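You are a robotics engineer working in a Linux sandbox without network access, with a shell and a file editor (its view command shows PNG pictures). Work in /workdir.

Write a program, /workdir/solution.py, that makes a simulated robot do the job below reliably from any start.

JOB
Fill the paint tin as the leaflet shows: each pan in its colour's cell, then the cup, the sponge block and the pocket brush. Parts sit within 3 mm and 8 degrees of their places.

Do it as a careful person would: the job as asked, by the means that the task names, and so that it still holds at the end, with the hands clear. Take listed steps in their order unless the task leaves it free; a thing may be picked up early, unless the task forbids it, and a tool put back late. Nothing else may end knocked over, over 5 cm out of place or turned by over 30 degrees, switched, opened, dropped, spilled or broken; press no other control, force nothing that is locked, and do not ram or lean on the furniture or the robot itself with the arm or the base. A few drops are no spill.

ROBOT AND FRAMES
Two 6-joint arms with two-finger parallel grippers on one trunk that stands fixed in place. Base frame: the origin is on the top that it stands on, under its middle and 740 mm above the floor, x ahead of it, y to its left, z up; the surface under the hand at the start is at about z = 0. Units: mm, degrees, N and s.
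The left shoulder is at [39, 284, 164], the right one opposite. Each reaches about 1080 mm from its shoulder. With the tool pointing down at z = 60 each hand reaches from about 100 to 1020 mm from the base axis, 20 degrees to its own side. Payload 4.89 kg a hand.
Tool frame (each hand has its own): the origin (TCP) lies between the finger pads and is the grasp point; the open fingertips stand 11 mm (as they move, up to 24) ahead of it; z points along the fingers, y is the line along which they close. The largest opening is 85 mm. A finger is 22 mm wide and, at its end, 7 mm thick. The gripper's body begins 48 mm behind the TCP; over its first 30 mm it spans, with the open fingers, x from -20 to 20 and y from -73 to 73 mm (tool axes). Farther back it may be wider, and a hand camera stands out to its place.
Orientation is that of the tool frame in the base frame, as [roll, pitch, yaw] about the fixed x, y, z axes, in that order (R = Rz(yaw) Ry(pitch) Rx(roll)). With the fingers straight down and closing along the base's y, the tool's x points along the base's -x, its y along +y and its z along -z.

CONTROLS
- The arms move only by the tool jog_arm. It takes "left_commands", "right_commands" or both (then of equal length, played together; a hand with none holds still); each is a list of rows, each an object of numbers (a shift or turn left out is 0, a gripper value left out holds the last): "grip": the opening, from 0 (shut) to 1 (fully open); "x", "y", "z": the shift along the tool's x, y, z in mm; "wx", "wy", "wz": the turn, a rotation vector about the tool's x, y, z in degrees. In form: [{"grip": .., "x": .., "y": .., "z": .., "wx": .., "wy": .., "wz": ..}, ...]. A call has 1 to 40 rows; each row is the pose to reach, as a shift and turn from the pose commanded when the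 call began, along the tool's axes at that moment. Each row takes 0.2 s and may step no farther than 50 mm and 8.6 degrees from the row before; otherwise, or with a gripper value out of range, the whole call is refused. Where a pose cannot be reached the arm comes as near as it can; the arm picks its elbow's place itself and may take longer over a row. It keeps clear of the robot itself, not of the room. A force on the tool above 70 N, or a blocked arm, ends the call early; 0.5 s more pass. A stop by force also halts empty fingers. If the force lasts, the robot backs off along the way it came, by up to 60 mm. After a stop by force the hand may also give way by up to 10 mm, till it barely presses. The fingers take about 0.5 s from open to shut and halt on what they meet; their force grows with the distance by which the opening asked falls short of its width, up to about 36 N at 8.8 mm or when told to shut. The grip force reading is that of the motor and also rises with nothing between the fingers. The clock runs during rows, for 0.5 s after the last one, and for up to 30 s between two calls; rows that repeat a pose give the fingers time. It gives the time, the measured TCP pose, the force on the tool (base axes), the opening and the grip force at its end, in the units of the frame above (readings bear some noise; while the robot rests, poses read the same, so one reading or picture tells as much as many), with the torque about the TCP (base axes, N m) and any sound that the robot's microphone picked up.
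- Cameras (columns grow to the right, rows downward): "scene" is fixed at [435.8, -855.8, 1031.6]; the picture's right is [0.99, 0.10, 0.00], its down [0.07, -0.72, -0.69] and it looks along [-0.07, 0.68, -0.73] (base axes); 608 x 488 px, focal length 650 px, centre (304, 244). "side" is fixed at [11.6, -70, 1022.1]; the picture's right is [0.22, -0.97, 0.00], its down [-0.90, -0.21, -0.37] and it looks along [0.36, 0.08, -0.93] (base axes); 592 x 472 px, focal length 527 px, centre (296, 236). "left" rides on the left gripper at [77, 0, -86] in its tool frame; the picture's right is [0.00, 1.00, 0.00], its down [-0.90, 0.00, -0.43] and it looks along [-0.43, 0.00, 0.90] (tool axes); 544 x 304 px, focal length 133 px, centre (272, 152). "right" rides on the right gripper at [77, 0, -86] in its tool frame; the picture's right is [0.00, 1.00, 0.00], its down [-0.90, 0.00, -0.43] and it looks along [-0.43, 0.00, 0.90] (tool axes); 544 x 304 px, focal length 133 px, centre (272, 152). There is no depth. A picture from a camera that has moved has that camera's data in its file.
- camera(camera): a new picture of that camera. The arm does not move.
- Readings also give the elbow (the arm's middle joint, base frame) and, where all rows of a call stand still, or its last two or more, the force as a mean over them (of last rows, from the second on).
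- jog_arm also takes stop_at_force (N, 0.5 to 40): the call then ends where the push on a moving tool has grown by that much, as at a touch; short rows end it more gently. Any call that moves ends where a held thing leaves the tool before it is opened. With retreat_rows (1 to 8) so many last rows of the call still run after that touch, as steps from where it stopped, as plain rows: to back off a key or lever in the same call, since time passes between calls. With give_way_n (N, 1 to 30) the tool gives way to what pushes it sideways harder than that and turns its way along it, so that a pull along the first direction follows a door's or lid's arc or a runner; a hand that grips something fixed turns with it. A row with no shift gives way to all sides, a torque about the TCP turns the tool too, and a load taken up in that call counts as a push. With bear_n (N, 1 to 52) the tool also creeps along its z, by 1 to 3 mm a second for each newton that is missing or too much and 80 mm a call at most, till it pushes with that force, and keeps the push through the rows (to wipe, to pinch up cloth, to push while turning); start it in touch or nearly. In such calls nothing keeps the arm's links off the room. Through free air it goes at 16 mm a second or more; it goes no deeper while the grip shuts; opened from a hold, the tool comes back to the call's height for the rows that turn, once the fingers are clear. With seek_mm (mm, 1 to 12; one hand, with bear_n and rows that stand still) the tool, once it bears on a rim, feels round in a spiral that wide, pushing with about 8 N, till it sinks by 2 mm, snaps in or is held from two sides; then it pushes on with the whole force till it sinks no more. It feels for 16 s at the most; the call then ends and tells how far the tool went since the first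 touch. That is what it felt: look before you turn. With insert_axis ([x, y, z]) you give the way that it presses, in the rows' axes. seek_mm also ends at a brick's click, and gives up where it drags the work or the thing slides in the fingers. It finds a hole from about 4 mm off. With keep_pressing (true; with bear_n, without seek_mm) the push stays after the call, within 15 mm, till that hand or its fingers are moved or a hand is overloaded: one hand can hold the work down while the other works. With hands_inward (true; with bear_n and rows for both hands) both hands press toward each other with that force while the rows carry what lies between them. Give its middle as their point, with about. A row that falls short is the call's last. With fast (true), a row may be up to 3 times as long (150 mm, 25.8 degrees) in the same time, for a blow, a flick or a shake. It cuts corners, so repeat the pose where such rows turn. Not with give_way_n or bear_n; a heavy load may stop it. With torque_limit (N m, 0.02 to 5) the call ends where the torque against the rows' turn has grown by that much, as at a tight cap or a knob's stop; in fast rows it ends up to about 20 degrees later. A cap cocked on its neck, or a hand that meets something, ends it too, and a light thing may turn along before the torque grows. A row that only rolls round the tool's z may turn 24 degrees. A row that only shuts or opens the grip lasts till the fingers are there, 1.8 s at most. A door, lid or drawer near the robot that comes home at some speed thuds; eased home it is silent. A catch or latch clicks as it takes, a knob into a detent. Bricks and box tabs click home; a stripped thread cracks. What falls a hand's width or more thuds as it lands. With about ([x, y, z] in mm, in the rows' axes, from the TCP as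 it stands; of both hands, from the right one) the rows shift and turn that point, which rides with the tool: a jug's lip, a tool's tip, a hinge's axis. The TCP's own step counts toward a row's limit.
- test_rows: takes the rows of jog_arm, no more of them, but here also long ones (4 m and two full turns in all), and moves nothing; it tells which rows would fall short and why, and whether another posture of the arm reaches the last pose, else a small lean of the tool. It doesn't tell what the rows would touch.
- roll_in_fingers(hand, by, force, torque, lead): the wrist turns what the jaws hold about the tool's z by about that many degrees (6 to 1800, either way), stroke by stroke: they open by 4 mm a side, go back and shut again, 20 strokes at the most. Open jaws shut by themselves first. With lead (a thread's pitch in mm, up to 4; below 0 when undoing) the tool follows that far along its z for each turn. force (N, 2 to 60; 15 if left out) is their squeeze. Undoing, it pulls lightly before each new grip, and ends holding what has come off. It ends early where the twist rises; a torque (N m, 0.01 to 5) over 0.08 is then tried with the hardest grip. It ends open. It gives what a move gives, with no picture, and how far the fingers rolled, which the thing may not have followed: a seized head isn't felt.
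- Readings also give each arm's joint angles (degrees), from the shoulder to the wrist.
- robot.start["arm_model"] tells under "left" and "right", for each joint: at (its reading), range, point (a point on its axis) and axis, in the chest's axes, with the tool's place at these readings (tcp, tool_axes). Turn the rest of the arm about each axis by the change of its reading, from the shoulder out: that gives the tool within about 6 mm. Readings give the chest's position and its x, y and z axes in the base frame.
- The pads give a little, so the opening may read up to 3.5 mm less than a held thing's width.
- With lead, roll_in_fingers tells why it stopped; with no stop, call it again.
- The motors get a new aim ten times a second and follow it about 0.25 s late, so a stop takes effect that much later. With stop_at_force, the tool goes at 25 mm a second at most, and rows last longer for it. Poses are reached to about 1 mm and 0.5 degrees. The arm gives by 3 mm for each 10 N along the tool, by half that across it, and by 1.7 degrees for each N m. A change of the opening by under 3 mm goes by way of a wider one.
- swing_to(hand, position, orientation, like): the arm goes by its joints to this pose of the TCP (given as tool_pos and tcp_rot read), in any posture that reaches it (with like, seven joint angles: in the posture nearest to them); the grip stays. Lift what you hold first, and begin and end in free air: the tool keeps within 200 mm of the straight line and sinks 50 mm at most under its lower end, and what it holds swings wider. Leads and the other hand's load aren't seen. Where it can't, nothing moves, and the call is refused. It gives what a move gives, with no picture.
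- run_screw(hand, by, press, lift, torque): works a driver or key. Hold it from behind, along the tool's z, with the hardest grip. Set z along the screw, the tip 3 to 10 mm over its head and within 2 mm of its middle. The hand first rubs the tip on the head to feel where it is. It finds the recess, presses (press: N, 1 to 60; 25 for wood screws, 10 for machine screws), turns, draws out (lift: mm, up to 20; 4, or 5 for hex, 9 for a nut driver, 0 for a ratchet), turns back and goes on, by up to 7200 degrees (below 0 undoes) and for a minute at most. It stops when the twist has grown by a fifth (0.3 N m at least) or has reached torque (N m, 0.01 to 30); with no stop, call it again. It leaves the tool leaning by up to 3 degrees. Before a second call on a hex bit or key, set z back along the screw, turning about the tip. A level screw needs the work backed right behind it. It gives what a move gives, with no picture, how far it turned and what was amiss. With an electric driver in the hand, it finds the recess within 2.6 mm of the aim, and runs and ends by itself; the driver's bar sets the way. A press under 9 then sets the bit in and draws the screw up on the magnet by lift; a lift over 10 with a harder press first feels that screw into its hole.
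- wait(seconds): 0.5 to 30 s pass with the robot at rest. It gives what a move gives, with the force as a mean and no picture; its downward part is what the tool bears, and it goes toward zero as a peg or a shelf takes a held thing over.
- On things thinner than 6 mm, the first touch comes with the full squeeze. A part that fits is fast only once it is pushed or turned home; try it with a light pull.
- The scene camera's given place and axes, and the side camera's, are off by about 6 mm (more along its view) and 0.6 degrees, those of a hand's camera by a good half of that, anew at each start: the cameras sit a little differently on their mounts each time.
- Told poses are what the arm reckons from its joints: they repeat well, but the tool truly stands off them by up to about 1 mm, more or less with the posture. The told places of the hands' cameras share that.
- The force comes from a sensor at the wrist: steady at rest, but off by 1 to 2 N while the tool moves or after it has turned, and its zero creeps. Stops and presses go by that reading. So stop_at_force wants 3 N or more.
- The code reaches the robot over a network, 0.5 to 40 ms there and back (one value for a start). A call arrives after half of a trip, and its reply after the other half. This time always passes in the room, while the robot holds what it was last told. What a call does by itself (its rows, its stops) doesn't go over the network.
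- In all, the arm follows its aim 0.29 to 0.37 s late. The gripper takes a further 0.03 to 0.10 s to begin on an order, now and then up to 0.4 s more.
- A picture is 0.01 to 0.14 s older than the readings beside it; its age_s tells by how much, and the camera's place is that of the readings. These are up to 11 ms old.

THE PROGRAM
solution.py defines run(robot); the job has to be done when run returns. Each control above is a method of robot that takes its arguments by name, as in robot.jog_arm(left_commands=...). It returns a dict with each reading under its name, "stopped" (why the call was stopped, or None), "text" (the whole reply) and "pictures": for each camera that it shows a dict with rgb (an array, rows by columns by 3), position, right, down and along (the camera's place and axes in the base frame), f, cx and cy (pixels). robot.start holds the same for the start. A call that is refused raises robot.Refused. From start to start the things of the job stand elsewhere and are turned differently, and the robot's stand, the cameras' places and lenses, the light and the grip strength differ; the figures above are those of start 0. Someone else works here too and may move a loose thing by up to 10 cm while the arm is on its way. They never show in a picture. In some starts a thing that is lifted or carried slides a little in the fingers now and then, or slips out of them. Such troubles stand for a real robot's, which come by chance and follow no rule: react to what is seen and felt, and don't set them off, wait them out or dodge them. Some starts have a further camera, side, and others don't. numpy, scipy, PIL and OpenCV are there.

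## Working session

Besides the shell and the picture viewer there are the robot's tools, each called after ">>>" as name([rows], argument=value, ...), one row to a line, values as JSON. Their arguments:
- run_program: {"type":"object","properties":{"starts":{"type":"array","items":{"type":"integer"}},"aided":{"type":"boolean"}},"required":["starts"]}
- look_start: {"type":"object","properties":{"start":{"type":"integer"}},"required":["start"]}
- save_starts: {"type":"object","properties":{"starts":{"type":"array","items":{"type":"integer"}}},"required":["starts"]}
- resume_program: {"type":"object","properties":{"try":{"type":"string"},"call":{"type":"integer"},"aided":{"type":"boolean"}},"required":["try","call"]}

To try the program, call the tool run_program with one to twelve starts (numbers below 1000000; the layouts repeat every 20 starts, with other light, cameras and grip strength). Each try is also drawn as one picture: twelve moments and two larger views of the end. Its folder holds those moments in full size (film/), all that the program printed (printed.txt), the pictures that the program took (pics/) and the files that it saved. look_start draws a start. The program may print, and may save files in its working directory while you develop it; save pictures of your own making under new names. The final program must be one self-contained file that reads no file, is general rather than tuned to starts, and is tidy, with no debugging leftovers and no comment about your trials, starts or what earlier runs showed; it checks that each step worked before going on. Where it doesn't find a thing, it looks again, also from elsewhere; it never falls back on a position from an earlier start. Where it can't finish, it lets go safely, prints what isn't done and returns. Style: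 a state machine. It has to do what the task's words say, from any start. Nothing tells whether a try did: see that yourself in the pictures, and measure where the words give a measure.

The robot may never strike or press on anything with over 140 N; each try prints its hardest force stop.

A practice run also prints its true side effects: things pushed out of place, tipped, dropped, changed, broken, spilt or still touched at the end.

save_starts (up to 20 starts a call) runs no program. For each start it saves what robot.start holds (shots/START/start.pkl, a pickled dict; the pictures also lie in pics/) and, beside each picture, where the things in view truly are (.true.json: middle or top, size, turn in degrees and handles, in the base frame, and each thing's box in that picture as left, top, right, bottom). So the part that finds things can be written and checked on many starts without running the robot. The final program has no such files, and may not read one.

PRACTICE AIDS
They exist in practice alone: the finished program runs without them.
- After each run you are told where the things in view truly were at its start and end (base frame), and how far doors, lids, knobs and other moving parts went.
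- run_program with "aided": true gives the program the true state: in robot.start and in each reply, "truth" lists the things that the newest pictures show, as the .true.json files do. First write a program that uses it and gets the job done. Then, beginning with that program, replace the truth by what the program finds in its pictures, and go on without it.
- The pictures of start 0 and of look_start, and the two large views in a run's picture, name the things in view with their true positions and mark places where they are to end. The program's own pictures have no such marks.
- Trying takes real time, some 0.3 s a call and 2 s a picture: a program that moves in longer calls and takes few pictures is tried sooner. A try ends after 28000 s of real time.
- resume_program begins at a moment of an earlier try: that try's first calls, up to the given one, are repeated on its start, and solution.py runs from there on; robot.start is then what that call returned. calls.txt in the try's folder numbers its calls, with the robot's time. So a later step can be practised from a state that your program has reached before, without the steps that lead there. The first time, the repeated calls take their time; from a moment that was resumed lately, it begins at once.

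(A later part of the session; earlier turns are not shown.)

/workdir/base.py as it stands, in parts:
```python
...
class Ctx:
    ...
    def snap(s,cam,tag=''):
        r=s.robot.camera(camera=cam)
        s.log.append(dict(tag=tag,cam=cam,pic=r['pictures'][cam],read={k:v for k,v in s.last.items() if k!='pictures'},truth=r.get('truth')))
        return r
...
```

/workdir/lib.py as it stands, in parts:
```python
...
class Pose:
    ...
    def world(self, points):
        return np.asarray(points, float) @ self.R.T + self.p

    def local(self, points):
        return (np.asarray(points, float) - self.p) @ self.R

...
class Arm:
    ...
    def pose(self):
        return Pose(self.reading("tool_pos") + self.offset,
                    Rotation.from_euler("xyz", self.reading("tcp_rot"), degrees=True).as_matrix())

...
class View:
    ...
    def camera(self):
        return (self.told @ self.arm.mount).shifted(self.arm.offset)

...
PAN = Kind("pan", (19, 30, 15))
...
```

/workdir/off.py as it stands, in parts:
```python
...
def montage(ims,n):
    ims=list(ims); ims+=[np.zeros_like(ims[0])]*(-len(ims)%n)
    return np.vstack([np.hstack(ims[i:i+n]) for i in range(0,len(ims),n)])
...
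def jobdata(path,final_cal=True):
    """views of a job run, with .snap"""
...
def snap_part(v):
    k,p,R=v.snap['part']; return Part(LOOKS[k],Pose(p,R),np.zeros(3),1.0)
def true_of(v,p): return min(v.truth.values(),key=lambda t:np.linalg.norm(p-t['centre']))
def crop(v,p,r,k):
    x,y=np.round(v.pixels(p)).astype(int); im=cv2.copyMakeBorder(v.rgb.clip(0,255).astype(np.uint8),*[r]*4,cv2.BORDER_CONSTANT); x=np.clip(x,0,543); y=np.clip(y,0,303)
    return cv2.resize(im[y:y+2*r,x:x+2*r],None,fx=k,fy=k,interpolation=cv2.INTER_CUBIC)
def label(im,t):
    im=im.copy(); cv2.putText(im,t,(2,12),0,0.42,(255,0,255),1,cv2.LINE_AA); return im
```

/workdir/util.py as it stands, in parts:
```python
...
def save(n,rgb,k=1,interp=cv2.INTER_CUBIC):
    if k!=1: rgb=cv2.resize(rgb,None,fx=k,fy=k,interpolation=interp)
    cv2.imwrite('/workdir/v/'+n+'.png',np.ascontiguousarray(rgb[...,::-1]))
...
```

```bash
cd /workdir; cat src/65_find.py src/70_grips.py
```

```text
# ---------------------------------------------------------------------------------------------------------------------
# Finding the parts
# ---------------------------------------------------------------------------------------------------------------------

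GROUND_LEVEL = 175.0  # colours are given as they look beside a mat or table of this brightness
LEAST_MERIT = 0.47


def tint(colours):
    """The colours without their brightness, so that shadows drop out: log(red / green) and log(green / blue)."""
    logs = np.log(np.asarray(colours, np.float32) + 8)
    return logs[..., :2] - logs[..., 1:]


def from_segment(points, a, b):
    share = np.clip((points - a) @ (b - a) / ((b - a) @ (b - a) + 1e-9), 0, 1)
    return np.linalg.norm(points - a - share[..., None] * (b - a), axis=-1)


def unlike(colour, paint):
    """How far a colour is from a paint, which gloss may have paled."""
    return np.hypot(from_segment(tint(colour), 0.7 * tint(paint), 1.2 * tint(paint)),
                    0.5 * np.log((max(colour) + 20) / (max(paint) + 20)))


def evidence(view, room):
    """An image of four values: from -1 where the view shows mat or table to 1 where it shows something else
    (0 where the ground is neither), and the log of red, green and blue. It is NaN behind the hand."""
    colours = view.rgb / view.arm.balance
    tints = tint(cv2.GaussianBlur(colours, (0, 0), 0.5))
    mat = [block(room.tin, MAT_X, MAT_Y, (0, MAT_TOP)).corners()]
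    others = [block(room.tin, TIN_X, TIN_Y, (MAT_TOP, RIM_TOP))] + tin_stops(room.tin) + room.rests
    others += leaflet_solids(room.leaflet)
    known = ~view.cover([solid.corners() for solid in others], grow=1) & (view.free > 0)
    reach = view.cover([block(room.tin, (-130, 300), (-470, 470), (0, 0)).corners()])
    near_mat = view.cover(mat, grow=3)
    on_mat = cv2.erode(view.cover([mat[0][1::2]]).astype(np.uint8), np.ones((7, 7), np.uint8)) > 0

    def typical(where, usual):
        return np.median(tints[where], 0) if where.sum() > 1500 else np.array(usual, np.float32)

    mat_tint, wood_tint = typical(on_mat & known, (0.04, 0.12)), typical(reach & ~near_mat & known, (0.22, 0.37))
    odd = np.where(on_mat, from_segment(tints, 0.9 * mat_tint, 1.25 * mat_tint) / 0.065,
                   np.where(near_mat, from_segment(tints, 0.9 * mat_tint, 1.5 * wood_tint) / 0.075,
                            from_segment(tints, 0.7 * wood_tint, 1.4 * wood_tint) / 0.09))
    image = np.dstack([np.clip(2 * odd - 2, -1, 1) * known, np.log(colours + 20)]).astype(np.float32)
    image[view.free == 0] = np.nan
    return image


class Look:
    """A way in which a part shows in pictures. It has a frame of its own, whose pose in the part's is seat.
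    Its colour, which is one of paints, is read at the points of patch."""
    innermost = False

    def __init__(self, kind, seat, wire, rests, paints, patch):
        self.kind, self.seat, self.wire, self.paints, self.patch = kind, seat, wire, paints, patch
        leans = [np.zeros(3)] + [25 * axis for axis in (X, -X, Y, -Y) if kind is not BRUSH]
        yaws = np.arange(0, 360, 8) if kind is BRUSH else np.arange(0, 180, 15)
        self.starts = np.array([turn(yaw * Z) @ turn(lean) @ rest
                                for rest, lean, yaw in itertools.product(rests, leans, yaws)])

    def merit(self, views, places, axes):
        """For many poses at once: how well they explain the views, up to 1."""
        raise NotImplementedError

    def guesses(self, views, spot, count=2):
        """The best few poses near a spot on the ground, by climbing from many starts."""
        shifts = grid((-4, 0, 4), (-4, 0, 4), (0, 7) if self.kind is BRUSH else (0,))
        axes = np.repeat(self.starts, len(shifts), 0)
        places = spot + np.tile(shifts, (len(self.starts), 1))
        up = axes[:, 2] @ self.seat.R.T
        places[:, 2] += self.kind.extent(up) + up @ self.seat.p
        merit = self.merit(views, places, axes).reshape(-1, len(shifts))
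        starts = np.argsort(-merit.max(1))[:8]
        starts = len(shifts) * starts + merit[starts].argmax(1)
        places, axes = places[starts], axes[starts]
        random = np.random.default_rng(0)
        for size in (2.2, 1.6, 1.2, 0.9, 0.6):
            steps = random.normal(size=(40, 6)) * size * np.r_[1, 1, 1, [55 / self.kind.half.max()] * 3]
            steps[0] = 0
            places = (places[:, None] + steps[:, :3]).reshape(-1, 3)
            axes = (turn(steps[:, 3:]) @ axes[:, None]).reshape(-1, 3, 3)
            merit = self.merit(views, places, axes).reshape(-1, len(steps))
            best = merit.argmax(1) + len(steps) * np.arange(len(merit))
            places, axes = places[best], axes[best]
        return [Pose(places[i], axes[i]) for i in np.argsort(-merit.max(1))[:count]]

    def fit(self, views, pose, spread=(3, 3, 3, 10, 10, 10)):
        """Lays its edges on the views' edges. Returns the merit and the pose."""
        pose, edges = fit_outline(views, pose, self.wire.outline, spread, (2.5, 2, 2, 1.5, 1.5), self.innermost)
        return (self.merit(views, pose.p[None], pose.R[None])[0] + agreement(pose, edges)[1]) / 2, pose

    def colour(self, views, room, pose):
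        """The tint that the least glossy view shows, with the brightness taken against the ground round it."""
        ring = circle_edges(pose.p, 38, 24)[0]
        ring[:, 2] = room.ground(ring)
        colours = np.array([np.median(view.colours(pose.world(self.patch)), 0) for view in views]) + 1
        grounds = [np.percentile(view.colours(ring).max(1) / np.where(room.in_tin(ring), 1.2, 1), 65) for view in views]
        purest = colours[colours.min(1).argmin()]
        return purest / purest.max() * GROUND_LEVEL * np.median(colours.max(1) / grounds)


class Silhouette(Look):
    """A body of this shape that differs from the ground all over."""

    def __init__(self, kind, shape, seat, rests, paint, patch, markings=()):
        super().__init__(kind, seat, Wire(shape.edges(2.5) + [(outline, Z, Z, True) for outline in markings]),
                         rests, [paint], patch)
        self.rough = Wire(shape.edges(7.4))

    def gain(self, inside, outside):
        contrast = np.minimum(np.abs(inside - outside)[:, 1:].max(1) / 0.35, 1)
        return 0.35 * (inside[:, 0] - outside[:, 0]) + 0.3 * contrast

    def merit(self, views, places, axes):
        points, normals = self.rough.points, self.rough.normals
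        outward = 1.8 * unit(normals.sum(1))
        merit = np.zeros(len(places))
        for view in views:
            eyes = np.einsum("nij,ni->nj", axes, view.camera.p - places)
            facing = np.einsum("mkj,nj->nmk", normals, eyes) > (normals * points[:, None]).sum(2)
            pose, point = np.nonzero(facing[..., 0] != facing[..., 1])
            inside, outside = (sample(view.evidence, view.pixels(
                places[pose] + np.einsum("nij,nj->ni", axes[pose], points[point] + side * outward[point])))
                for side in (-1, 1))
            gain = np.nan_to_num(self.gain(inside, outside))
            merit += np.bincount(pose, gain, len(places)) / np.bincount(pose, minlength=len(places))
        return merit / len(views)


class Handle(Silhouette):
    """The brush's red half. The other half mirrors the ground, and only tells the two ends apart."""

    def gain(self, inside, outside):
        return np.clip((inside - outside) @ np.array([0, 1, -1, 0]) / 0.6, -1, 1)

    def merit(self, views, places, axes):
        metal = places[:, None] + grid((-3, 0, 3), (-3, 0, 3), (-38, -48, -58, -82)) @ axes.transpose(0, 2, 1)
        there = np.mean([np.nan_to_num(sample(view.evidence, view.pixels(metal))[..., 0]) for view in views], (0, 2))
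        return 0.9 * super().merit(views, places, axes) + 0.15 * (there + 1)


class Face(Look):
    """The face of a pan that looks up, as a patch of one colour. The pan's sides mirror the ground and tell little."""
    innermost = True

    def __init__(self, half, seat, paints=(COLOURS["white"],)):
        super().__init__(PAN, seat, Wire(box_edges(np.array(half), 2.0, sharp=False)), [np.eye(3)], paints,
                         grid((-0.45, 0, 0.45), (-0.55, 0, 0.55), (0,)) * half)
        self.border, along = rectangle_edges(np.zeros(3), half[:2], 4.8)
        self.outward = np.cross(along, Z)

    def merit(self, views, places, axes):
        probes = np.vstack([self.patch[[0, 2, 6, 8]]] + [self.border + out * self.outward for out in (-1.6, 0.8, 2.0)])
        points = places[:, None] + probes @ axes.transpose(0, 2, 1)
        merit = np.zeros(len(places))
        for view in views:
            seen = sample(view.evidence, view.pixels(points))[..., 1:]
            change = np.abs(seen[:, 4:] - seen[:, :4].mean(1, keepdims=True)).max(2).reshape(len(places), 3, -1)
            inside, outside = change[:, 0], change[:, 1:].max(1)
            merit += np.nan_to_num((outside - inside) / (outside + inside + 0.08)).mean(1)
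        return 1.3 * merit / len(views) - 0.15 * (1 - axes[:, 2, 2])


PAINT = Face((8.2, 13.65, 0.5), Pose(6.8 * Z), [paint for name, paint in COLOURS.items() if name != "white"])
BLANK = Face((9.3, 14.8, 0.05), Pose(7 * Z))  # the white pan's top, or any pan's bottom
SIDE = Face((7, 15, 0.05), Pose((9.5, 0, -0.5), turn(90 * Y)))
END = Face((9.5, 7, 0.05), Pose((0, 15, -0.5), turn(-90 * X)))
SPONGE_LOOK = Silhouette(SPONGE, Kind("", (33.3, 25.2, 17)), Pose(), [np.eye(3), turn(90 * X), turn(90 * Y)],
                         (200, 171, 86), grid((-4, 4), (-4, 4), (-3, 3)))
CUP_LOOK = Silhouette(CUP, CUP, Pose(), [np.eye(3), turn(90 * Y)], (139, 159, 174),
                      circle_edges(10.5 * Z, 15.5, 12)[0], [circle_edges(11 * Z, 14, 30)])
BRUSH_LOOK = Handle(BRUSH, Kind("", (10.8, 10.8, 59), round=True), Pose(30 * Z), [turn(90 * Y)], (155, 50, 50),
                    grid((0,), (0,), (-20, -10, 0, 10, 20)))
LOOKS = (PAINT, BLANK, SIDE, END, SPONGE_LOOK, CUP_LOOK, BRUSH_LOOK)


def best_views(views, point, count):
    """The nearest views that show a point, from places well apart."""
    around = point + grid((-12, 12), (-12, 12), (0,))
    chosen = []
    for view in sorted(views, key=lambda view: np.linalg.norm(view.camera.p - point)):
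        sight = view.camera.p - point
        apart = all(angle(sight, other.camera.p - point) > 10 for other in chosen)
        if apart and angle(sight, Z) < 58 and view.shows(around).all():
            chosen.append(view)
    return chosen[:count]


def spots(views, room, middle, half):
    """Places within a rectangle where the views agree that something stands on the ground, the clearest first."""
    xs, ys = (np.arange(-h - 30, h + 30, 2.0) for h in half)
    points = middle * (1, 1, 0) + np.stack([*np.meshgrid(xs, ys, indexing="ij"), np.zeros((len(xs), len(ys)))], -1)
    points[..., 2] = room.ground(points)
    total, weight = np.zeros((2, *points.shape[:2]))
    for view in views:
        seen = np.nan_to_num(sample(view.evidence, view.pixels(points + 13 * Z))[..., 0])
        steep = unit(view.camera.p - points)[..., 2]
        total += seen * steep ** 4 * (steep > 0.5)
        weight += np.abs(seen) * steep ** 4 * (steep > 0.5)
    filled = np.maximum(total / (weight + 0.15), 0).astype(np.float32)
    blob = cv2.GaussianBlur(filled, (0, 0), 3) - cv2.GaussianBlur(filled, (0, 0), 11)
    peaks = (blob == cv2.dilate(blob, np.ones((11, 11), np.uint8))) & (blob > 0.15)
    peaks[:15] = peaks[-15:] = peaks[:, :15] = peaks[:, -15:] = False
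    return points[peaks][np.argsort(-blob[peaks])]


def settle(part, views, room):
    """Fits a part's pose again. It is taken to lie level on the ground unless it clearly leans on something."""
    look, kind, seat = part.look, part.kind, part.seat
    merit, pose = look.fit(views, part.seen)
    part.pose = pose = pose @ seat.inverse()
    if kind.round and part.tilt > 3:
        across = unit(np.cross(Z, pose.R[:, 2]))
        part.pose = pose = Pose(pose.p, np.column_stack([np.cross(across, pose.R[:, 2]), across, pose.R[:, 2]]))
    up = np.eye(3)[np.abs(pose.R[2]).argmax()] * np.sign(pose.R[2])
    lean = angle(pose.R @ up, Z)
    drop = pose.p[2] - room.ground(pose.p) - kind.extent(up)
    raised = kind is BRUSH and drop > 4
    level = pose.nudged(np.r_[0, 0, 0, lean * unit(np.cross(pose.R @ up, Z))])
    if not raised:
        sight = np.mean([(pose.p - view.camera.p) / (view.camera.p - pose.p)[2] for view in views], 0)
        level = level.shifted(drop * sight)
    for _ in range(2):
        level_merit, level = look.fit(views, level @ seat, (3, 3, 2 if raised else 0.01, 0.01, 0.01, 10))
        level = level @ seat.inverse()
    around = np.vstack([pose.world(1.2 * kind.skin), pose.p])
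    propped = np.ptp(room.ground(around)) > 0 or room.in_tin(around, 10).any()
    is_level = level_merit > merit - (0.25 if not propped else 0.1 if lean < 12 and abs(drop) < 2.5 else 0.02)
    part.pose, part.flat = level if is_level else pose, is_level and not raised


def recognise(views, room, spot):
    """The part that best explains what the views show at a spot; None if none does."""
    parts = []
    for look in LOOKS:
        merit, pose = max((look.fit(views, guess) for guess in look.guesses(views, spot)), key=lambda fit: fit[0])
        colour = look.colour(views, room, pose)
        merit -= 2 * max(min(unlike(colour, paint) for paint in look.paints) - 0.1, 0)
        parts.append(Part(look, pose @ look.seat.inverse(), colour, merit))
    part = max(parts, key=lambda part: part.merit)
    if part.merit < LEAST_MERIT:
        return None
    settle(part, views, room)
    return part


def brush_rests(brush):
    level = Pose(brush.pose.p * (1, 1, 0), brush.pose.R @ turn(-90 * Y))
    return [block(level, (x - 5, x + 5), (-16, 16), (0, brush.pose.p[2] + 3)) for x in (-40, 40)]


def find_parts(views, room, middle, half):
    """Makes the room's loose parts within a rectangle those that the views show there."""
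    room.loose = [part for part in room.loose if (np.abs(part.pose.p - middle)[:2] > half).any()]
    found = []
    for spot in spots(views, room, middle, half):
        nearest = best_views(views, spot, 4)
        found += [recognise(nearest, room, spot)] if nearest else []
    for part in sorted(filter(None, found), key=lambda part: (part.kind is not BRUSH, -part.merit)):
        taken = [other.solid for other in room.loose + list(room.placed.values())]
        taken += room.rests * (part.kind is not BRUSH)
        if not taken or Obstacles(taken).distance(part.pose.p[None])[0] > 4:
            room.loose.append(part)
            if part.kind is BRUSH and not (part.flat or room.rests or room.placed):
                room.rests = brush_rests(part)


def name_parts(room):
    """The loose parts by the names of their places. Pans are named all together, by their paint."""
    named = {part.kind.name: part for part in sorted(room.loose, key=lambda part: part.merit) if part.kind is not PAN}
    pans = [part for part in room.loose if part.kind is PAN and part.tilt < 50]
    names = [name for name in COLOURS if name not in room.placed]
    if pans and names:
        costs = np.array([[min(unlike(pan.colour, COLOURS[name]), 0.4) ** 2 - 0.01 * pan.merit for name in names]
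                          for pan in pans])
        named.update({names[j]: pans[i] for i, j in zip(*linear_sum_assignment(costs)) if costs[i, j] < 0.22 ** 2})
    return named


# ---------------------------------------------------------------------------------------------------------------------
# Grips
# ---------------------------------------------------------------------------------------------------------------------

HOVER = 46.0  # nothing on the mat or in the tin stands as high
STEEPEST = 56.0  # the tool's greatest lean at a grip
BRUSH_DEPTH = 4.0  # how far the fingertips reach past the brush's axis
MARGINS = (1.4, 0.3)  # the fingers' clearance: the usual one, and the least
PLAYS = (14, 9, 5)  # how much wider than a part they open to take it


@dataclass
class Plan:
    """One move of a part: straight to its place in the tin, or else to a free spot, the right way up."""
    arm: Arm
    grip: Pose  # the tool in the part's frame
    width: float
    taking: float  # the opening on the way down to the part
    leaving: float  # the opening that lets it go
    goal: Pose  # the part's pose at the end
    final: bool

    @property
    def depth(self):
        return self.grip.p @ self.grip.R[:, 2] + tip_reach(self.width)


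def way_up(tool):
    """The most upward direction along the pads."""
    return unit(Z - tool.R[2, 1] * tool.R[:, 1])


def hover(tool, opening, load=None):
    """The pose drawn back along the pads till the fingers and what they hold are above everything."""
    points = hand_shape(opening)[0] if load is None else np.vstack([hand_shape(opening)[0], load])
    up = way_up(tool)
    return tool.shifted(max(HOVER - tool.world(points)[:, 2].min(), 24) / up[2] * up)


def grip_axes(part):
    """The ways to hold a part from above: the tool's axes in its frame, and the width between the pads."""
    kind = part.kind
    closings = circle_edges(np.zeros(3), 1, 12)[0] if kind.round else [X, -X, Y, -Y]
    for closing in closings:
        for approach in turn(np.outer(np.arange(0, 360, 7.5), closing)) @ Z:
            if angle(part.pose.R @ approach, -Z) <= STEEPEST and abs(part.pose.R[2] @ closing) < 0.65:
                yield np.column_stack([np.cross(closing, approach), closing, approach]), 2 * kind.extent(closing)


def grip_pose(axes, width, depth):
    """The tool in a part's frame, with the fingertips that far past the part's middle."""
    return Pose((depth - tip_reach(width)) * axes[:, 2], axes)


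def stroke_is_clear(space, tool, openings, margin):
    """Whether the hand can come down to a pose, and open and shut there."""
    up = way_up(tool)
    poses = [tool.shifted(height * up) for height in (0, 5, 11, 18)] + [hover(tool, max(openings))]
    return (all(space.fingers(tool, opening) >= margin for opening in openings)
            and all(space.fingers(pose, max(openings)) >= margin for pose in poses[1:])
            and all(space.body(pose, max(openings)) >= margin for pose in poses[::2]))


def places(room, name):
    """The poses in which a part sits right in the tin. The brush is let go just over its cradles, since the rows of
    pans leave the fingers no room to open between them."""
    place = room.tin @ PLACES[name]
    if name == BRUSH.name:
        return [place.shifted((FLOOR + 2 * PAN.half[2] + 1.2 + BRUSH_DEPTH - place.p[2]) * Z)]
    return [place @ Pose(R=turn(yaw * Z)) for yaw in np.arange(0, 360, 30 if name == CUP.name else 180)]


def free_spots(room, rig, part):
    """Spots on the mat with room all round and in easy reach, the nearest to the part first."""
    points = room.tin.world(grid(np.arange(-25, 160, 15), np.arange(-315, 316, 15), (MAT_TOP + 12,)))
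    others = [solid for solid in room.solids(part) if solid.corners()[:, 2].max() > MAT_TOP + 1]
    roominess = Obstacles(others).distance(points, 25 + 2 * part.kind.half.max())
    cramped = sum(np.maximum(340 - np.linalg.norm((points - arm.base)[:, :2], axis=1), 0) for arm in rig.arms)
    order = np.argsort(np.linalg.norm(points - part.pose.p, axis=1) - 12 * roominess + 4 * cramped)
    chosen = []
    for point in points[order][roominess[order] > part.kind.half.max() + 10]:
        if all(np.linalg.norm(point - other) > 70 for other in chosen):
            chosen.append(point)
    return [point * (1, 1, 0) + MAT_TOP * Z for point in chosen[:5]]


def stances(part):
    """The axes, but for a turn about the vertical, in which to put a part down: upright, or half way there, or else
    on the face on which it lies."""
    up = np.eye(3)[np.abs(part.pose.R[2]).argmax()] * np.sign(part.pose.R[2])
    same = turn(angle(up, Z) * (unit(np.cross(up, Z)) if up[2] == 0 else Y))
    if part.kind is BRUSH or up[2] > 0:
        return [same]
    return [np.eye(3), same] if up[2] == 0 else [turn(90 * Y), turn(-90 * Y), same]


def on_spots(spots, kind, stance):
    return [Pose(spot + kind.extent(stance[2]) * Z, turn(yaw * Z) @ stance)
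            for spot in spots for yaw in np.arange(0, 360, 30)]


def strain(arm, tool):
    """How awkward a pose is for an arm."""
    posture = arm.posture(tool)
    if posture is None or abs(posture.twist) > TWIST_LIMIT:
        return np.inf
    lean = angle(tool.R[:, 2], -Z)
    return (lean + lean ** 2 / 50 + 15 * abs(tool.R[2, 1]) + 0.04 * abs(posture.twist)
            + 0.02 * abs(tool.p[1] - arm.base[1]))


def plans(room, rig, part, name):
    """The moves that bring a part nearer to its place, the best first."""
    spaces = {arm: Space(room, arm, part, rig.other(arm).park) for arm in rig.arms}
    spots = free_spots(room, rig, part)
    rounds = [(False, on_spots(spots, part.kind, stance), margin)
              for margin in MARGINS for stance in stances(part) if spots]
    if name and (part.kind is BRUSH or part.upright):
        rounds = [(True, places(room, name), margin) for margin in MARGINS] + rounds
    for final, goals, margin in rounds:
        options = []
        for arm, (axes, width) in itertools.product(rig.arms, grip_axes(part)):
            lean = angle(goals[0].R @ axes[:, 2], -Z)
            if lean <= (8 if final else STEEPEST) and abs(goals[0].R[2] @ axes[:, 1]) < 0.1:
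                cost = strain(arm, part.pose @ grip_pose(axes, width, 0)) + lean ** 2 / (6 if final else 40)
                options.append((cost + 4 * (part.kind is PAN and width < 25), arm, axes, width))
        found = []
        for cost, arm, axes, width in sorted(options, key=lambda option: option[0]) + [(np.inf, None, None, None)]:
            found.sort(key=lambda entry: entry[0])
            while found and found[0][0] <= cost:
                yield found.pop(0)[1]
            plan = cost < np.inf and plan_with(spaces[arm], part, axes, width, goals, final, margin)
            if plan:
                found.append((cost + 4 * max(2 - plan.depth, 0) + (width + PLAYS[0] - plan.taking), plan))


def plan_with(space, part, axes, width, goals, final, margin):
    """The move, if there is one, with this arm and these axes of the tool: as deep a grip as there is room for."""
    leaving = width + (4 if final else 8)
    middle = grip_pose(axes, width, 0)
    if space.body(part.pose @ middle, width) < margin - 3:
        return None
    goals = sorted(goals, key=lambda goal: strain(space.arm, goal @ middle) + 0.2 * np.linalg.norm(goal.p - goals[0].p))
    goals = list(itertools.islice((goal for goal in goals if space.body(goal @ middle, leaving) >= margin), 4))
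    depths = (BRUSH_DEPTH,) if part.kind is BRUSH else (4, 3, 2, 1, 0) + (-1.5, -3) * (not final)
    for depth, play in itertools.product(depths if goals else (), PLAYS):
        grip = grip_pose(axes, width, depth)
        if stroke_is_clear(space, part.pose @ grip, (width, width + play), margin):
            for goal in goals:
                if stroke_is_clear(space, goal @ grip, (width, leaving), margin):
                    return Plan(space.arm, grip, width, width + play, leaving, goal, final)
    return None
```

```bash
cd /workdir; cat build.py dev/log.py dev/flip.py off.py an.py util.py; ls runs; du -sh runs/* | sort -h | tail
```

```text
import sys,glob
def build(extra=(),upto='99'):
    return ''.join(open(f).read() for f in sorted(glob.glob('/workdir/src/[0-9]*.py')) if f.split('/')[-1][:2]<=upto)+''.join('\n\n'+open(f).read() for f in extra)
if __name__=='__main__':
    open('/workdir/solution.py','w').write(build(sys.argv[1:]).rstrip('\n')+'\n')
    open('/workdir/lib.py','w').write(build())
import pickle, time, traceback
LOG, NOTES, JOB, STATE = [], [], [None], [""]
def _truth(job):
    return {t["name"]: t for t in job.rig.readings.get("truth") or []}
def _snap(job):
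    part = job.part
    return dict(state=STATE[0], name=job.name, holding=job.holding, tin=job.room.tin and (job.room.tin.p, job.room.tin.R),
                leaflet=job.room.leaflet and (job.room.leaflet.p, job.room.leaflet.R), placed=list(job.room.placed),
                part=part and (LOOKS.index(part.look), part.pose.p, part.pose.R),
                grip=job.plan and (job.plan.grip.p, job.plan.grip.R, job.plan.width))
def _look(self):
    reply = self.rig.robot.camera(camera=self.side)
    pic = dict(reply["pictures"][self.side])
    LOG.append(dict(tag=STATE[0], cam=self.side, pic=pic, read={k: v for k, v in self.rig.readings.items() if k not in ("pictures", "truth", "arm_model")},
                    truth=reply.get("truth"), mount=(self.mount.p, self.mount.R), offset=self.offset.copy(), balance=self.balance.copy(), snap=_snap(JOB[0])))
    view = View(self, pic)
    view.index = len(LOG) - 1
    return view
Arm.look = _look
def _fmt(v):
    if isinstance(v, (str, bool, type(None))): return str(v)
    return np.array2string(np.round(np.array(v, float), 2), separator=",").replace(" ", "")
LINES = []
def note(what, **values):
    job = JOB[0]
    extra = ""
    T = _truth(job)
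    if T and job.part is not None and job.plan is not None and what in ("gripped", "lifted", "insert", "seek", "put down", "check"):
        at = job.arm.pose @ job.plan.grip.inverse() if what != "check" else job.room.tin @ PLACES[job.name]
        t = min(T.values(), key=lambda t: np.linalg.norm(at.p - t["centre"]))
        d = np.array(t["centre"]) - at.p
        extra = f" true {t['name'][:6]} d={_fmt((d @ job.arm.pose.R if what != 'check' else d).round(1))} tilt={t['tilt']}/{angle(at.R[:, 2], Z):.0f} yaw={t['yaw']}"
    LINES.append(f"  [{len(LOG) - 1}] {what} " + " ".join(f"{k}={_fmt(v)}" for k, v in values.items()) + extra)
    NOTES.append((what, len(LOG) - 1, job.name, values, extra))
def _wrap(state):
    inner = getattr(Job, state.name.lower())
    def outer(self):
        STATE[0] = state.name.lower()
        if state in (State.INSPECT, State.SEARCH, State.RECOVER):
            p = self.part
            LINES.append(f"{self.rig.readings['time_s']:.0f}s {state.name} {self.name} " + (f"look{LOOKS.index(p.look)} {_fmt(p.pose.p.round())} tilt{p.tilt:.0f} m{p.merit:.2f}" if p else ""))
        try:
            result = inner(self)
        except Exception as e:
            LINES.append(f"  !! {state.name}: {e}")
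            raise
        if state is State.PICK and result is State.CARRY:
            pl, p = self.plan, self.part
            LINES.append(f"  plan {pl.arm.side} final={pl.final} w={pl.width} depth={pl.grip.p @ pl.grip.R[:, 2] + tip_reach(pl.width):.1f} lean={angle((p.pose @ pl.grip).R[:, 2], -Z):.0f} look{LOOKS.index(p.look)} flat={p.flat} tilt={p.tilt:.0f} m={p.merit:.2f}")
        return result
    setattr(Job, state.name.lower(), outer)
for _s in State:
    if _s is not State.DONE: _wrap(_s)
def run(robot):
    t0 = time.process_time()
    JOB[0] = job = Job(robot)
    try:
        job.run()
    except Exception:
        print(traceback.format_exc()[-1500:])
    print(f"cpu {time.process_time() - t0:.0f} time {job.rig.readings['time_s']:.0f} pics {len(LOG)} tries {sum(job.tries.values())}")
    open("notes.txt", "w").write("\n".join(LINES) + "\n")
    pickle.dump(dict(log=LOG, notes=NOTES, tin=job.room.tin and (job.room.tin.p, job.room.tin.R), leaflet=job.room.leaflet and (job.room.leaflet.p, job.room.leaflet.R)), open("log.pkl", "wb"))
PEERS = 12
def has_rim(part, views):
    JOB[0].peers = getattr(JOB[0], "peers", 0) + 1
    if JOB[0].peers >= 2: raise StopIteration
    return False
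def face_paint(part, views, believed):
    if part.pose.R[:, 2] @ believed.R[:, 2] < 0:
        part.pose = part.pose @ Pose(R=turn(180 * part.look.seat.R[:, 2]))
for _n in list(PLACES):
    if _n != "white": del PLACES[_n]
_run = Job.run
def _stop(self):
    try: _run(self)
    except StopIteration: pass
Job.run = _stop
"""offline helpers"""
import pickle, numpy as np, cv2, importlib, sys, time
import lib
from lib import *
from util import save, load, truth
class FakeRobot:
    class Refused(Exception): pass
    def __init__(s,start): s.start=start
def rig_of(s): return Rig(FakeRobot(load(s%20)))
def mkview(rig,e):
    rig.readings=e['read']; return View(getattr(rig,e['cam']),e['pic'])
def draw(view,things,k=3,crop=None):
    im=cv2.resize(view.rgb.clip(0,255).astype(np.uint8),None,fx=k,fy=k,interpolation=cv2.INTER_CUBIC)
    for pts,col in things:
        for u in view.pixels(pts): 
            if np.abs(u).max()<2000: cv2.circle(im,tuple(np.round(((u+.5)*k-.5)*16).astype(int).tolist()),14,col,-1,cv2.LINE_AA,4)
    return im
import glob, os
RUNS={int(p.split('start')[1]):p for p in sorted(glob.glob('/workdir/runs/008_*')+glob.glob('/workdir/runs/009_*')+glob.glob('/workdir/runs/011_*'))}
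def dataset(path):
    if isinstance(path,int): path=RUNS[path]
    s=int(path.split('start')[1]); D=pickle.load(open(path+'/log.pkl','rb')); rig=rig_of(s); room=Room()
    room.tin=Pose(*D['tin']); room.leaflet=Pose(*D['leaflet'])
    for e in D['log']:
        a=getattr(rig,e['cam']); a.mount=Pose(*e['mount']); a.offset=e['offset']; a.balance=e['balance']
    if path in RUNS.values():
        C=pickle.load(open('/workdir/cal.pkl','rb')); room.tin=Pose(*C[s])
        for a in rig.arms: c=C[s,a.side]; a.mount=Pose(c[0],c[1]); a.offset=c[2]; a.balance=c[3]; a.palette=c[4]
    views=[]
    for i,e in enumerate(D['log']):
        v=mkview(rig,e); v.tag=e['tag']; v.truth={t['name']:t for t in e['truth'] or []}; v.index=i; v.read=e['read']; views.append(v)
    return rig,room,views
def montage(ims,n):
    ims=list(ims); ims+=[np.zeros_like(ims[0])]*(-len(ims)%n)
    return np.vstack([np.hstack(ims[i:i+n]) for i in range(0,len(ims),n)])
np.set_printoptions(suppress=True,linewidth=200)
def kind_of(n): return PAN if 'pan' in n else CUP if 'cup' in n else SPONGE if 'sponge' in n else BRUSH if 'brush' in n else None
def alltruth(views):
    T={}
    for v in views:
        for n,t in v.truth.items():
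            if kind_of(n): T.setdefault(n,t)
    return T
def pose_err(kind,pose,t):
    """position error, tilt, yaw error (flat parts only)"""
    d=pose.p-t['centre']; up=np.abs(pose.R[2]); 
    tilt=np.degrees(np.arccos(up[2])); tt=min(t['tilt'],180-t['tilt'])
    yaw=np.degrees(np.arctan2(pose.R[1,0],pose.R[0,0]))
    dy=(yaw-t['yaw']+90)%180-90 if tt<45 and not kind.round else 0
    return d,tilt-tt,dy
def drawpart(v,kind,pose,wire=None,r=30,k=5,extra=()):
    u=v.pixels(pose.p); x,y=np.round(u).astype(int)
    im=draw(v,[(pose.world((wire or kind.fine).outline(v,pose)[0]),(255,0,255))]+list(extra),k=k)
    im=cv2.copyMakeBorder(im,*[r*k]*4,cv2.BORDER_CONSTANT); x=np.clip(x,0,543); y=np.clip(y,0,303)
    return im[y*k:(y+2*r)*k,x*k:(x+2*r)*k].copy()
def jobdata(path,final_cal=True):
    """views of a job run, with .snap"""
    if not path.startswith('/'): path=sorted(glob.glob('/workdir/runs/'+path))[0]
    s=int(path.split('start')[1]); D=pickle.load(open(path+'/log.pkl','rb')); rig=rig_of(s); room=Room()
    room.tin=Pose(*D['tin']); room.leaflet=Pose(*D['leaflet'])
    for e in D['log']:
        a=getattr(rig,e['cam']); a.mount=Pose(*e['mount']); a.offset=e['offset']; a.balance=e['balance']
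    views=[]
    for i,e in enumerate(D['log']):
        v=mkview(rig,e); v.tag=e['tag']; v.truth={t['name']:t for t in e['truth'] or []}; v.index=i; v.read=e['read']; v.snap=e['snap']; views.append(v)
    room.notes=D['notes']
    return rig,room,views
def snap_part(v):
    k,p,R=v.snap['part']; return Part(LOOKS[k],Pose(p,R),np.zeros(3),1.0)
def true_of(v,p): return min(v.truth.values(),key=lambda t:np.linalg.norm(p-t['centre']))
def crop(v,p,r,k):
    x,y=np.round(v.pixels(p)).astype(int); im=cv2.copyMakeBorder(v.rgb.clip(0,255).astype(np.uint8),*[r]*4,cv2.BORDER_CONSTANT); x=np.clip(x,0,543); y=np.clip(y,0,303)
    return cv2.resize(im[y:y+2*r,x:x+2*r],None,fx=k,fy=k,interpolation=cv2.INTER_CUBIC)
def label(im,t):
    im=im.copy(); cv2.putText(im,t,(2,12),0,0.42,(255,0,255),1,cv2.LINE_AA); return im
"""prints the unusual lines of runs' notes"""
import sys,glob,re,numpy as np
for pat in sys.argv[1:]:
  for d in sorted(glob.glob(f'runs/{pat}*')):
    print('==',d[5:]); L=open(d+'/notes.txt').read().splitlines(); head=None
    for l in L:
        odd=False
        if not l.startswith(' '):
            head=l; odd='INSPECT' not in l
            if odd: print(l[:120]); head=None
            continue
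        m=re.search(r'd=\[([^\]]*)\] tilt=(\d+)/(\d+)',l)
        if m:
            dd=np.array([float(x) for x in m[1].split(',')]); odd=np.abs(dd).max()>2.2 or abs(int(m[2])-int(m[3]))>4
        h=re.search(r'height=(-?[\d.]+)',l)
        if h and abs(float(h[1]))>2: odd=True
        if '!!' in l or 'seek' in l or 'final=False' in l or 'seen=False' in l or 'side' in l: odd=True
        m=re.search(r'hover merit=([\d.]+) gap=\[([\d.]+)',l)
        if m and (float(m[1])<0.55 or float(m[2])>1.6): odd=True
        if odd:
            if head: print(head); head=None
            print(l[:190])
import pickle, json, glob, numpy as np, cv2
def load(s): return pickle.load(open(f'/workdir/shots/{s}/start.pkl','rb'))
def truth(s):
    d={}
    for f in glob.glob(f'/workdir/shots/{s}/pics/*.true.json'):
        for t in json.load(open(f))['things']: d[t['name']]=t
    return d
def save(n,rgb,k=1,interp=cv2.INTER_CUBIC):
    if k!=1: rgb=cv2.resize(rgb,None,fx=k,fy=k,interpolation=interp)
    cv2.imwrite('/workdir/v/'+n+'.png',np.ascontiguousarray(rgb[...,::-1]))
def proj(p,P):
    d=np.asarray(P,float)-p['position']
    z=d@p['along']
    return np.stack([p['cx']+p['f']*(d@p['right'])/z, p['cy']+p['f']*(d@p['down'])/z],-1)
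def ortho(p,x0,x1,y0,y1,z,res=1.0):
    xs=np.arange(x1,x0,-res); ys=np.arange(y1,y0,-res)
    X,Y=np.meshgrid(xs,ys,indexing='ij')
    uv=proj(p,np.stack([X,Y,np.full_like(X,z)],-1)).astype(np.float32)-0.5
    return cv2.remap(p['rgb'],uv[...,0],uv[...,1],cv2.INTER_CUBIC)
002_start1
003_start1
004_start1
005_start1
006_start1
007_start0
008_start0
009_start1
009_start10
009_start12
009_start13
009_start14
009_start4
009_start5
009_start7
009_start8
010_start0
011_start6
012_start0
012_start12
012_start5
012_start8
013_start109
013_start131
013_start21
013_start42
013_start64
013_start87
48M	runs/013_start64
50M	runs/013_start131
97M	runs/011_start6
118M	runs/012_start12
122M	runs/012_start5
123M	runs/012_start0
176M	runs/012_start8
469M	runs/013_start109
713M	runs/013_start42
1.4G	runs/013_start21
```

View /workdir/start0/pics/000_scene.png

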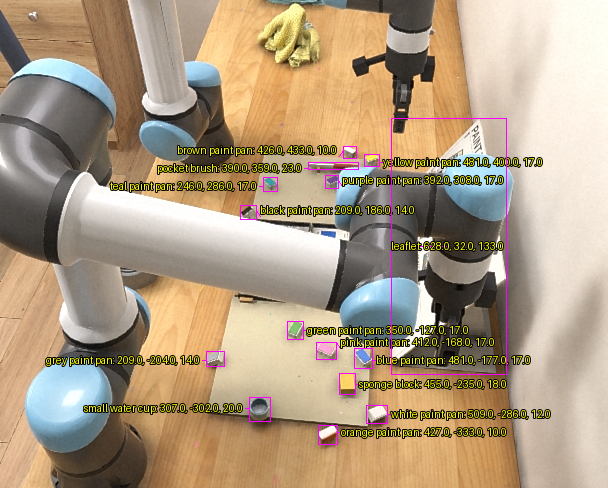

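```bash
cd /workdir; ls runs/013_start21 runs/013_start21/film | head -40; ls runs/013_start21/pics | wc -l; for s in 64 87 131; do echo == $s; cat runs/013_start$s/notes.txt | cut -c1-200; done; head -c 1500 runs/013_start21/printed.txt
```

```text
runs/013_start21:
calls.txt
film
film.png
pics
printed.txt
solution.py

runs/013_start21/film:
00_0s.png
01_306s.png
02_1112s.png
03_3154s.png
04_4760s.png
05_7192s.png
06_9792s.png
07_12032s.png
08_14781s.png
09_20115s.png
10_24706s.png
11_30107s.png
10348
== 64
77s INSPECT white look1 [204.,-57.,16.] tilt0 m0.78
  [40] hover merit=0.99 gap=[1.03,0.98]
  [40] gripped slip=[-0.09,-0.,-0.04] true white  d=[-0.6,-1.,-0.3] tilt=0/180 yaw=-45.0
  plan right final=False w=30.0 depth=-1.5 lean=37 look1 flat=True tilt=180 m=0.87
  [40] lifted  true white  d=[-0.9,-1.2,-0.3] tilt=0/180 yaw=-45.0
  !! CARRY: the fingers are 20.4 mm apart and don't hold it
163s RECOVER white look1 [204.,-57.,17.] tilt180 m0.87
165s SEARCH white 
173s INSPECT white look1 [121.,-116.,7.] tilt0 m0.89
  !! PEER: 
== 87
78s INSPECT white look1 [192.,-371.,17.] tilt0 m0.85
  [28] hover merit=0.86 gap=[1.37,2.89]
  [28] gripped slip=[-0.,0.28,-0.08] true white  d=[-0.2,0.5,-0.5] tilt=0/180 yaw=132.0
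  plan right final=False w=19.0 depth=2.0 lean=22 look1 flat=True tilt=180 m=0.90
  [28] lifted  true white  d=[0.6,0.2,-0.8] tilt=0/180 yaw=132.0
  [29] put down height=-0. true white  d=[-0.1,-0.4,-0.5] tilt=0/180 yaw=-120.0
129s INSPECT white look1 [380.,-310.,16.] tilt180 m0.90
  !! PEER: the right arm stopped: the arm fell short
180s RECOVER white look1 [380.,-309.,16.] tilt0 m0.89
181s INSPECT white look1 [380.,-309.,16.] tilt0 m0.89
  !! PEER: 
== 131
73s INSPECT white look1 [430.,-225.,16.] tilt0 m0.91
  [40] hover merit=0.89 gap=[1.73,2.85]
  [40] gripped slip=[-0.01,0.,0.06] true white  d=[-0.6,0.9,-0.2] tilt=0/180 yaw=-151.0
  plan left final=False w=30.0 depth=-1.5 lean=38 look1 flat=True tilt=180 m=0.85
  [40] lifted  true white  d=[-0.3,1.2,-0.1] tilt=0/180 yaw=-151.0
  [41] put down height=-0.07 true white  d=[1.,1.1,0.4] tilt=90/90 yaw=-137.0
172s INSPECT white look1 [431.,-215.,18.] tilt90 m0.85
  [45] hover merit=0.79 gap=[0.48,0.94]
  [45] gripped slip=[-0.06,0.,-0.09] true white  d=[1.2,0.2,0.9] tilt=90/90 yaw=86.0
  plan right final=False w=30.0 depth=-1.4 lean=53 look2 flat=True tilt=90 m=0.95
  [45] lifted  true white  d=[0.6,-0.1,1.3] tilt=90/90 yaw=84.0
  [46] put down height=1.44 true white  d=[0.9,0.5,0.6] tilt=179/0 yaw=0.0
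212s INSPECT white look2 [430.,-215.,18.] tilt0 m0.95
  !! PEER: 
carry (white): the fingers are 19.6 mm apart and don't hold it
```

```bash
cd /workdir; for s in 21 42 109; do echo == $s; cat runs/013_start$s/printed.txt | sort | uniq -c | head; grep -n "" runs/013_start$s/calls.txt | sed -n '400,425p' | cut -c1-170; done; ls runs/013_start21/pics | sed -n '1,4p;200,204p'
```

```text
== 21
      1 carry (white): the fingers are 19.6 mm apart and don't hold it
400:400 477.9 s jog_arm
401:401 477.9 s test_rows
402:402 480.8 s jog_arm
403:403 480.8 s camera
404:404 480.9 s test_rows
405:405 482.8 s jog_arm
406:406 482.8 s camera
407:407 482.9 s test_rows
408:408 485.8 s jog_arm
409:409 485.8 s camera
410:410 486.4 s test_rows
411:411 486.4 s test_rows
412:412 491.8 s jog_arm
413:413 491.8 s camera
414:414 492.8 s jog_arm
415:415 494.5 s jog_arm
416:416 496.4 s jog_arm
417:417 497.7 s jog_arm
418:418 499.2 s jog_arm
419:419 499.2 s test_rows
420:420 500.5 s jog_arm
421:421 500.5 s camera
422:422 502.5 s jog_arm
423:423 504.5 s jog_arm
424:424 505.8 s jog_arm
425:425 507.5 s jog_arm
== 42
400:400 430.2 s test_rows
401:401 432.9 s jog_arm
402:402 432.9 s camera
403:403 432.9 s test_rows
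404:404 434.8 s jog_arm
405:405 434.8 s camera
406:406 434.9 s test_rows
407:407 436.5 s jog_arm
408:408 436.6 s camera
409:409 437.1 s test_rows
410:410 437.2 s test_rows
411:411 440.6 s jog_arm
412:412 440.6 s camera
413:413 441.6 s jog_arm
414:414 443.2 s jog_arm
415:415 445.1 s jog_arm
416:416 446.3 s jog_arm
417:417 447.8 s jog_arm
418:418 447.8 s test_rows
419:419 449.1 s jog_arm
420:420 449.1 s camera
421:421 451.0 s jog_arm
422:422 453.0 s jog_arm
423:423 454.3 s jog_arm
424:424 455.9 s jog_arm
425:425 456.0 s test_rows
== 109
      1 it has moved
400:400 427.9 s test_rows
401:401 430.5 s jog_arm
402:402 430.5 s camera
403:403 430.6 s test_rows
404:404 432.4 s jog_arm
405:405 432.4 s camera
406:406 432.5 s test_rows
407:407 434.1 s jog_arm
408:408 434.2 s camera
409:409 434.7 s test_rows
410:410 434.7 s test_rows
411:411 438.0 s jog_arm
412:412 438.0 s camera
413:413 438.9 s jog_arm
414:414 440.5 s jog_arm
415:415 442.4 s jog_arm
416:416 443.6 s jog_arm
417:417 445.0 s jog_arm
418:418 445.1 s test_rows
419:419 446.3 s jog_arm
420:420 446.3 s camera
421:421 448.1 s jog_arm
422:422 450.1 s jog_arm
423:423 451.4 s jog_arm
424:424 453.0 s jog_arm
425:425 453.0 s test_rows
000_left.json
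000_left.png
000_right.json
000_right.png
10315_right.png
10318_right.json
10318_right.png
10323_right.json
10323_right.png
```

View /workdir/runs/013_start21/film.png

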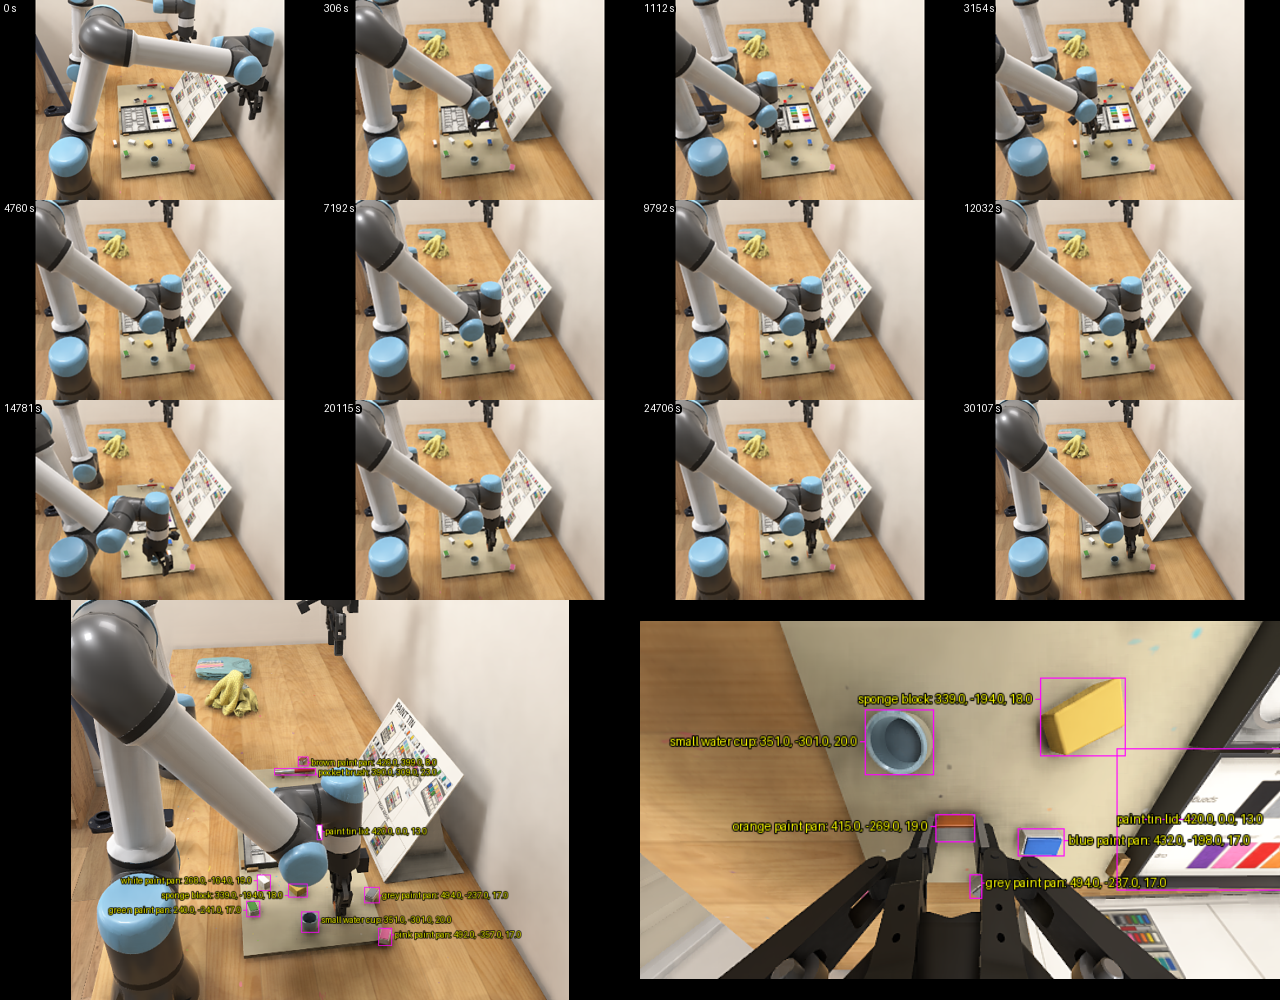

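```bash
cd /workdir; for s in 21 42 109; do rm -rf runs/013_start$s/pics; done; python3 build.py dev/log.py; cat t15.py; python3 - <<'E'
from off import *
for r in ('013_start64','013_start87','013_start131','012_start8','012_start0','012_start5','012_start12'):
    rig,room,views=jobdata(r)
    print(r,[(v.index,v.tag) for v in views if v.tag in('peer','near','search')][:40])
rig,room,views=jobdata('013_start64')
print([v.camera.p.round() for v in views if v.tag=='search'], views[40].snap['part'][1], room.tin.p)
E
```

```text
from off import *
ims=[]
for r,ids in (('012_start0',(35,45,49,66)),('012_start12',(39,42)),('012_start8',(35,88,92,43,44,54,56,58,46))):
    rig,room,views=jobdata(r)
    for i in ids:
        v=views[i]; p=snap_part(v); t=true_of(v,p.pose.p); eye=p.pose.local(v.camera.p); e=np.clip(eye,-PAN.half,PAN.half)*(0.7,0.7,1)
        im=crop(v,p.pose.world(e),26,6).astype(float); im=((im/v.arm.balance-40)*190/ (np.percentile(im,85)-40)).clip(0,255).astype(np.uint8)
        ims.append(label(im,f"{r[9:]} {v.index} {t['name'][:5]} {t['tilt']}"))
save('a',montage(ims,5))
013_start64 [(28, 'peer'), (29, 'peer'), (30, 'peer'), (31, 'peer'), (32, 'peer'), (33, 'peer'), (34, 'peer'), (35, 'peer'), (36, 'peer'), (37, 'peer'), (38, 'peer'), (39, 'peer'), (41, 'search'), (42, 'search'), (43, 'search'), (44, 'search'), (48, 'peer'), (49, 'peer'), (50, 'peer'), (51, 'peer'), (52, 'peer'), (53, 'peer'), (54, 'peer'), (55, 'peer'), (56, 'peer'), (57, 'peer'), (58, 'peer')]
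013_start87 [(33, 'peer'), (34, 'peer'), (35, 'peer'), (36, 'peer'), (37, 'peer'), (38, 'peer'), (39, 'peer'), (40, 'peer'), (41, 'peer'), (45, 'peer'), (46, 'peer'), (47, 'peer'), (48, 'peer'), (49, 'peer'), (50, 'peer'), (51, 'peer'), (52, 'peer'), (53, 'peer'), (54, 'peer'), (55, 'peer'), (56, 'peer')]
013_start131 [(28, 'peer'), (29, 'peer'), (30, 'peer'), (31, 'peer'), (32, 'peer'), (33, 'peer'), (34, 'peer'), (35, 'peer'), (36, 'peer'), (37, 'peer'), (38, 'peer'), (39, 'peer'), (50, 'peer'), (51, 'peer'), (52, 'peer'), (53, 'peer'), (54, 'peer'), (55, 'peer'), (56, 'peer'), (57, 'peer'), (58, 'peer'), (59, 'peer'), (60, 'peer'), (61, 'peer')]
012_start8 [(34, 'near'), (35, 'near'), (36, 'near'), (37, 'near'), (38, 'near'), (39, 'near'), (43, 'near'), (44, 'near'), (45, 'near'), (46, 'near'), (47, 'near'), (48, 'near'), (54, 'near'), (55, 'near'), (56, 'near'), (57, 'near'), (58, 'near'), (59, 'near'), (78, 'near'), (79, 'near'), (88, 'near'), (89, 'near'), (90, 'near'), (91, 'near'), (92, 'near'), (93, 'near'), (97, 'near'), (98, 'near'), (99, 'near'), (100, 'near'), (101, 'near'), (102, 'near'), (106, 'near'), (107, 'near'), (108, 'near'), (109, 'near'), (110, 'near'), (111, 'near'), (115, 'near'), (116, 'near')]
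012_start0 [(34, 'near'), (35, 'near'), (36, 'near'), (37, 'near'), (38, 'near'), (39, 'near'), (45, 'near'), (46, 'near'), (47, 'near'), (48, 'near'), (49, 'near'), (50, 'near'), (57, 'near'), (58, 'near'), (64, 'near'), (65, 'near')]
012_start5 [(39, 'near'), (45, 'near'), (46, 'near'), (47, 'near'), (48, 'near'), (49, 'near'), (50, 'near'), (84, 'search'), (85, 'search'), (86, 'search'), (87, 'search'), (88, 'search'), (89, 'search'), (90, 'search'), (91, 'search'), (92, 'search'), (93, 'search'), (94, 'search'), (95, 'search'), (96, 'search'), (97, 'search'), (98, 'search'), (99, 'search'), (127, 'search'), (128, 'search'), (129, 'search'), (130, 'search')]
012_start12 [(39, 'near'), (40, 'near'), (41, 'near'), (42, 'near'), (43, 'near'), (44, 'near')]
[array([314., -72., 219.]), array([224.,  21., 218.]), array([133., -68., 219.]), array([ 225., -157.,  218.])] [204.56603653 -57.02883176  16.49657324] [240.63636986  99.42340245   0.        ]
```

```bash
cd /workdir; cat > t15.py <<'E'
from off import *
ims=[]
for r,ids in (('013_start64',(28,29,30,48,49)),('013_start87',(33,34,45,46,47)),('013_start131',(28,29,30,31,32,50,51,52,53,54)),('012_start8',(43,44,54,56,58))):
    rig,room,views=jobdata(r)
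    for i in ids:
        v=views[i]; p=snap_part(v); t=true_of(v,p.pose.p); eye=p.pose.local(v.camera.p); e=np.clip(eye,-PAN.half,PAN.half)*(0.4,0.4,1)
        im=crop(v,p.pose.world(e),36,4).astype(float); im=((im/v.arm.balance-40)*190/ (np.percentile(im,85)-40)).clip(0,255).astype(np.uint8)
        ims.append(label(im,f"{r[9:]} {v.index} {t['name'][:5]} {t['tilt']} {eye.round()}"))
save('a',montage(ims,5))
E
python3 t15.py
```

```text
(no output)
```

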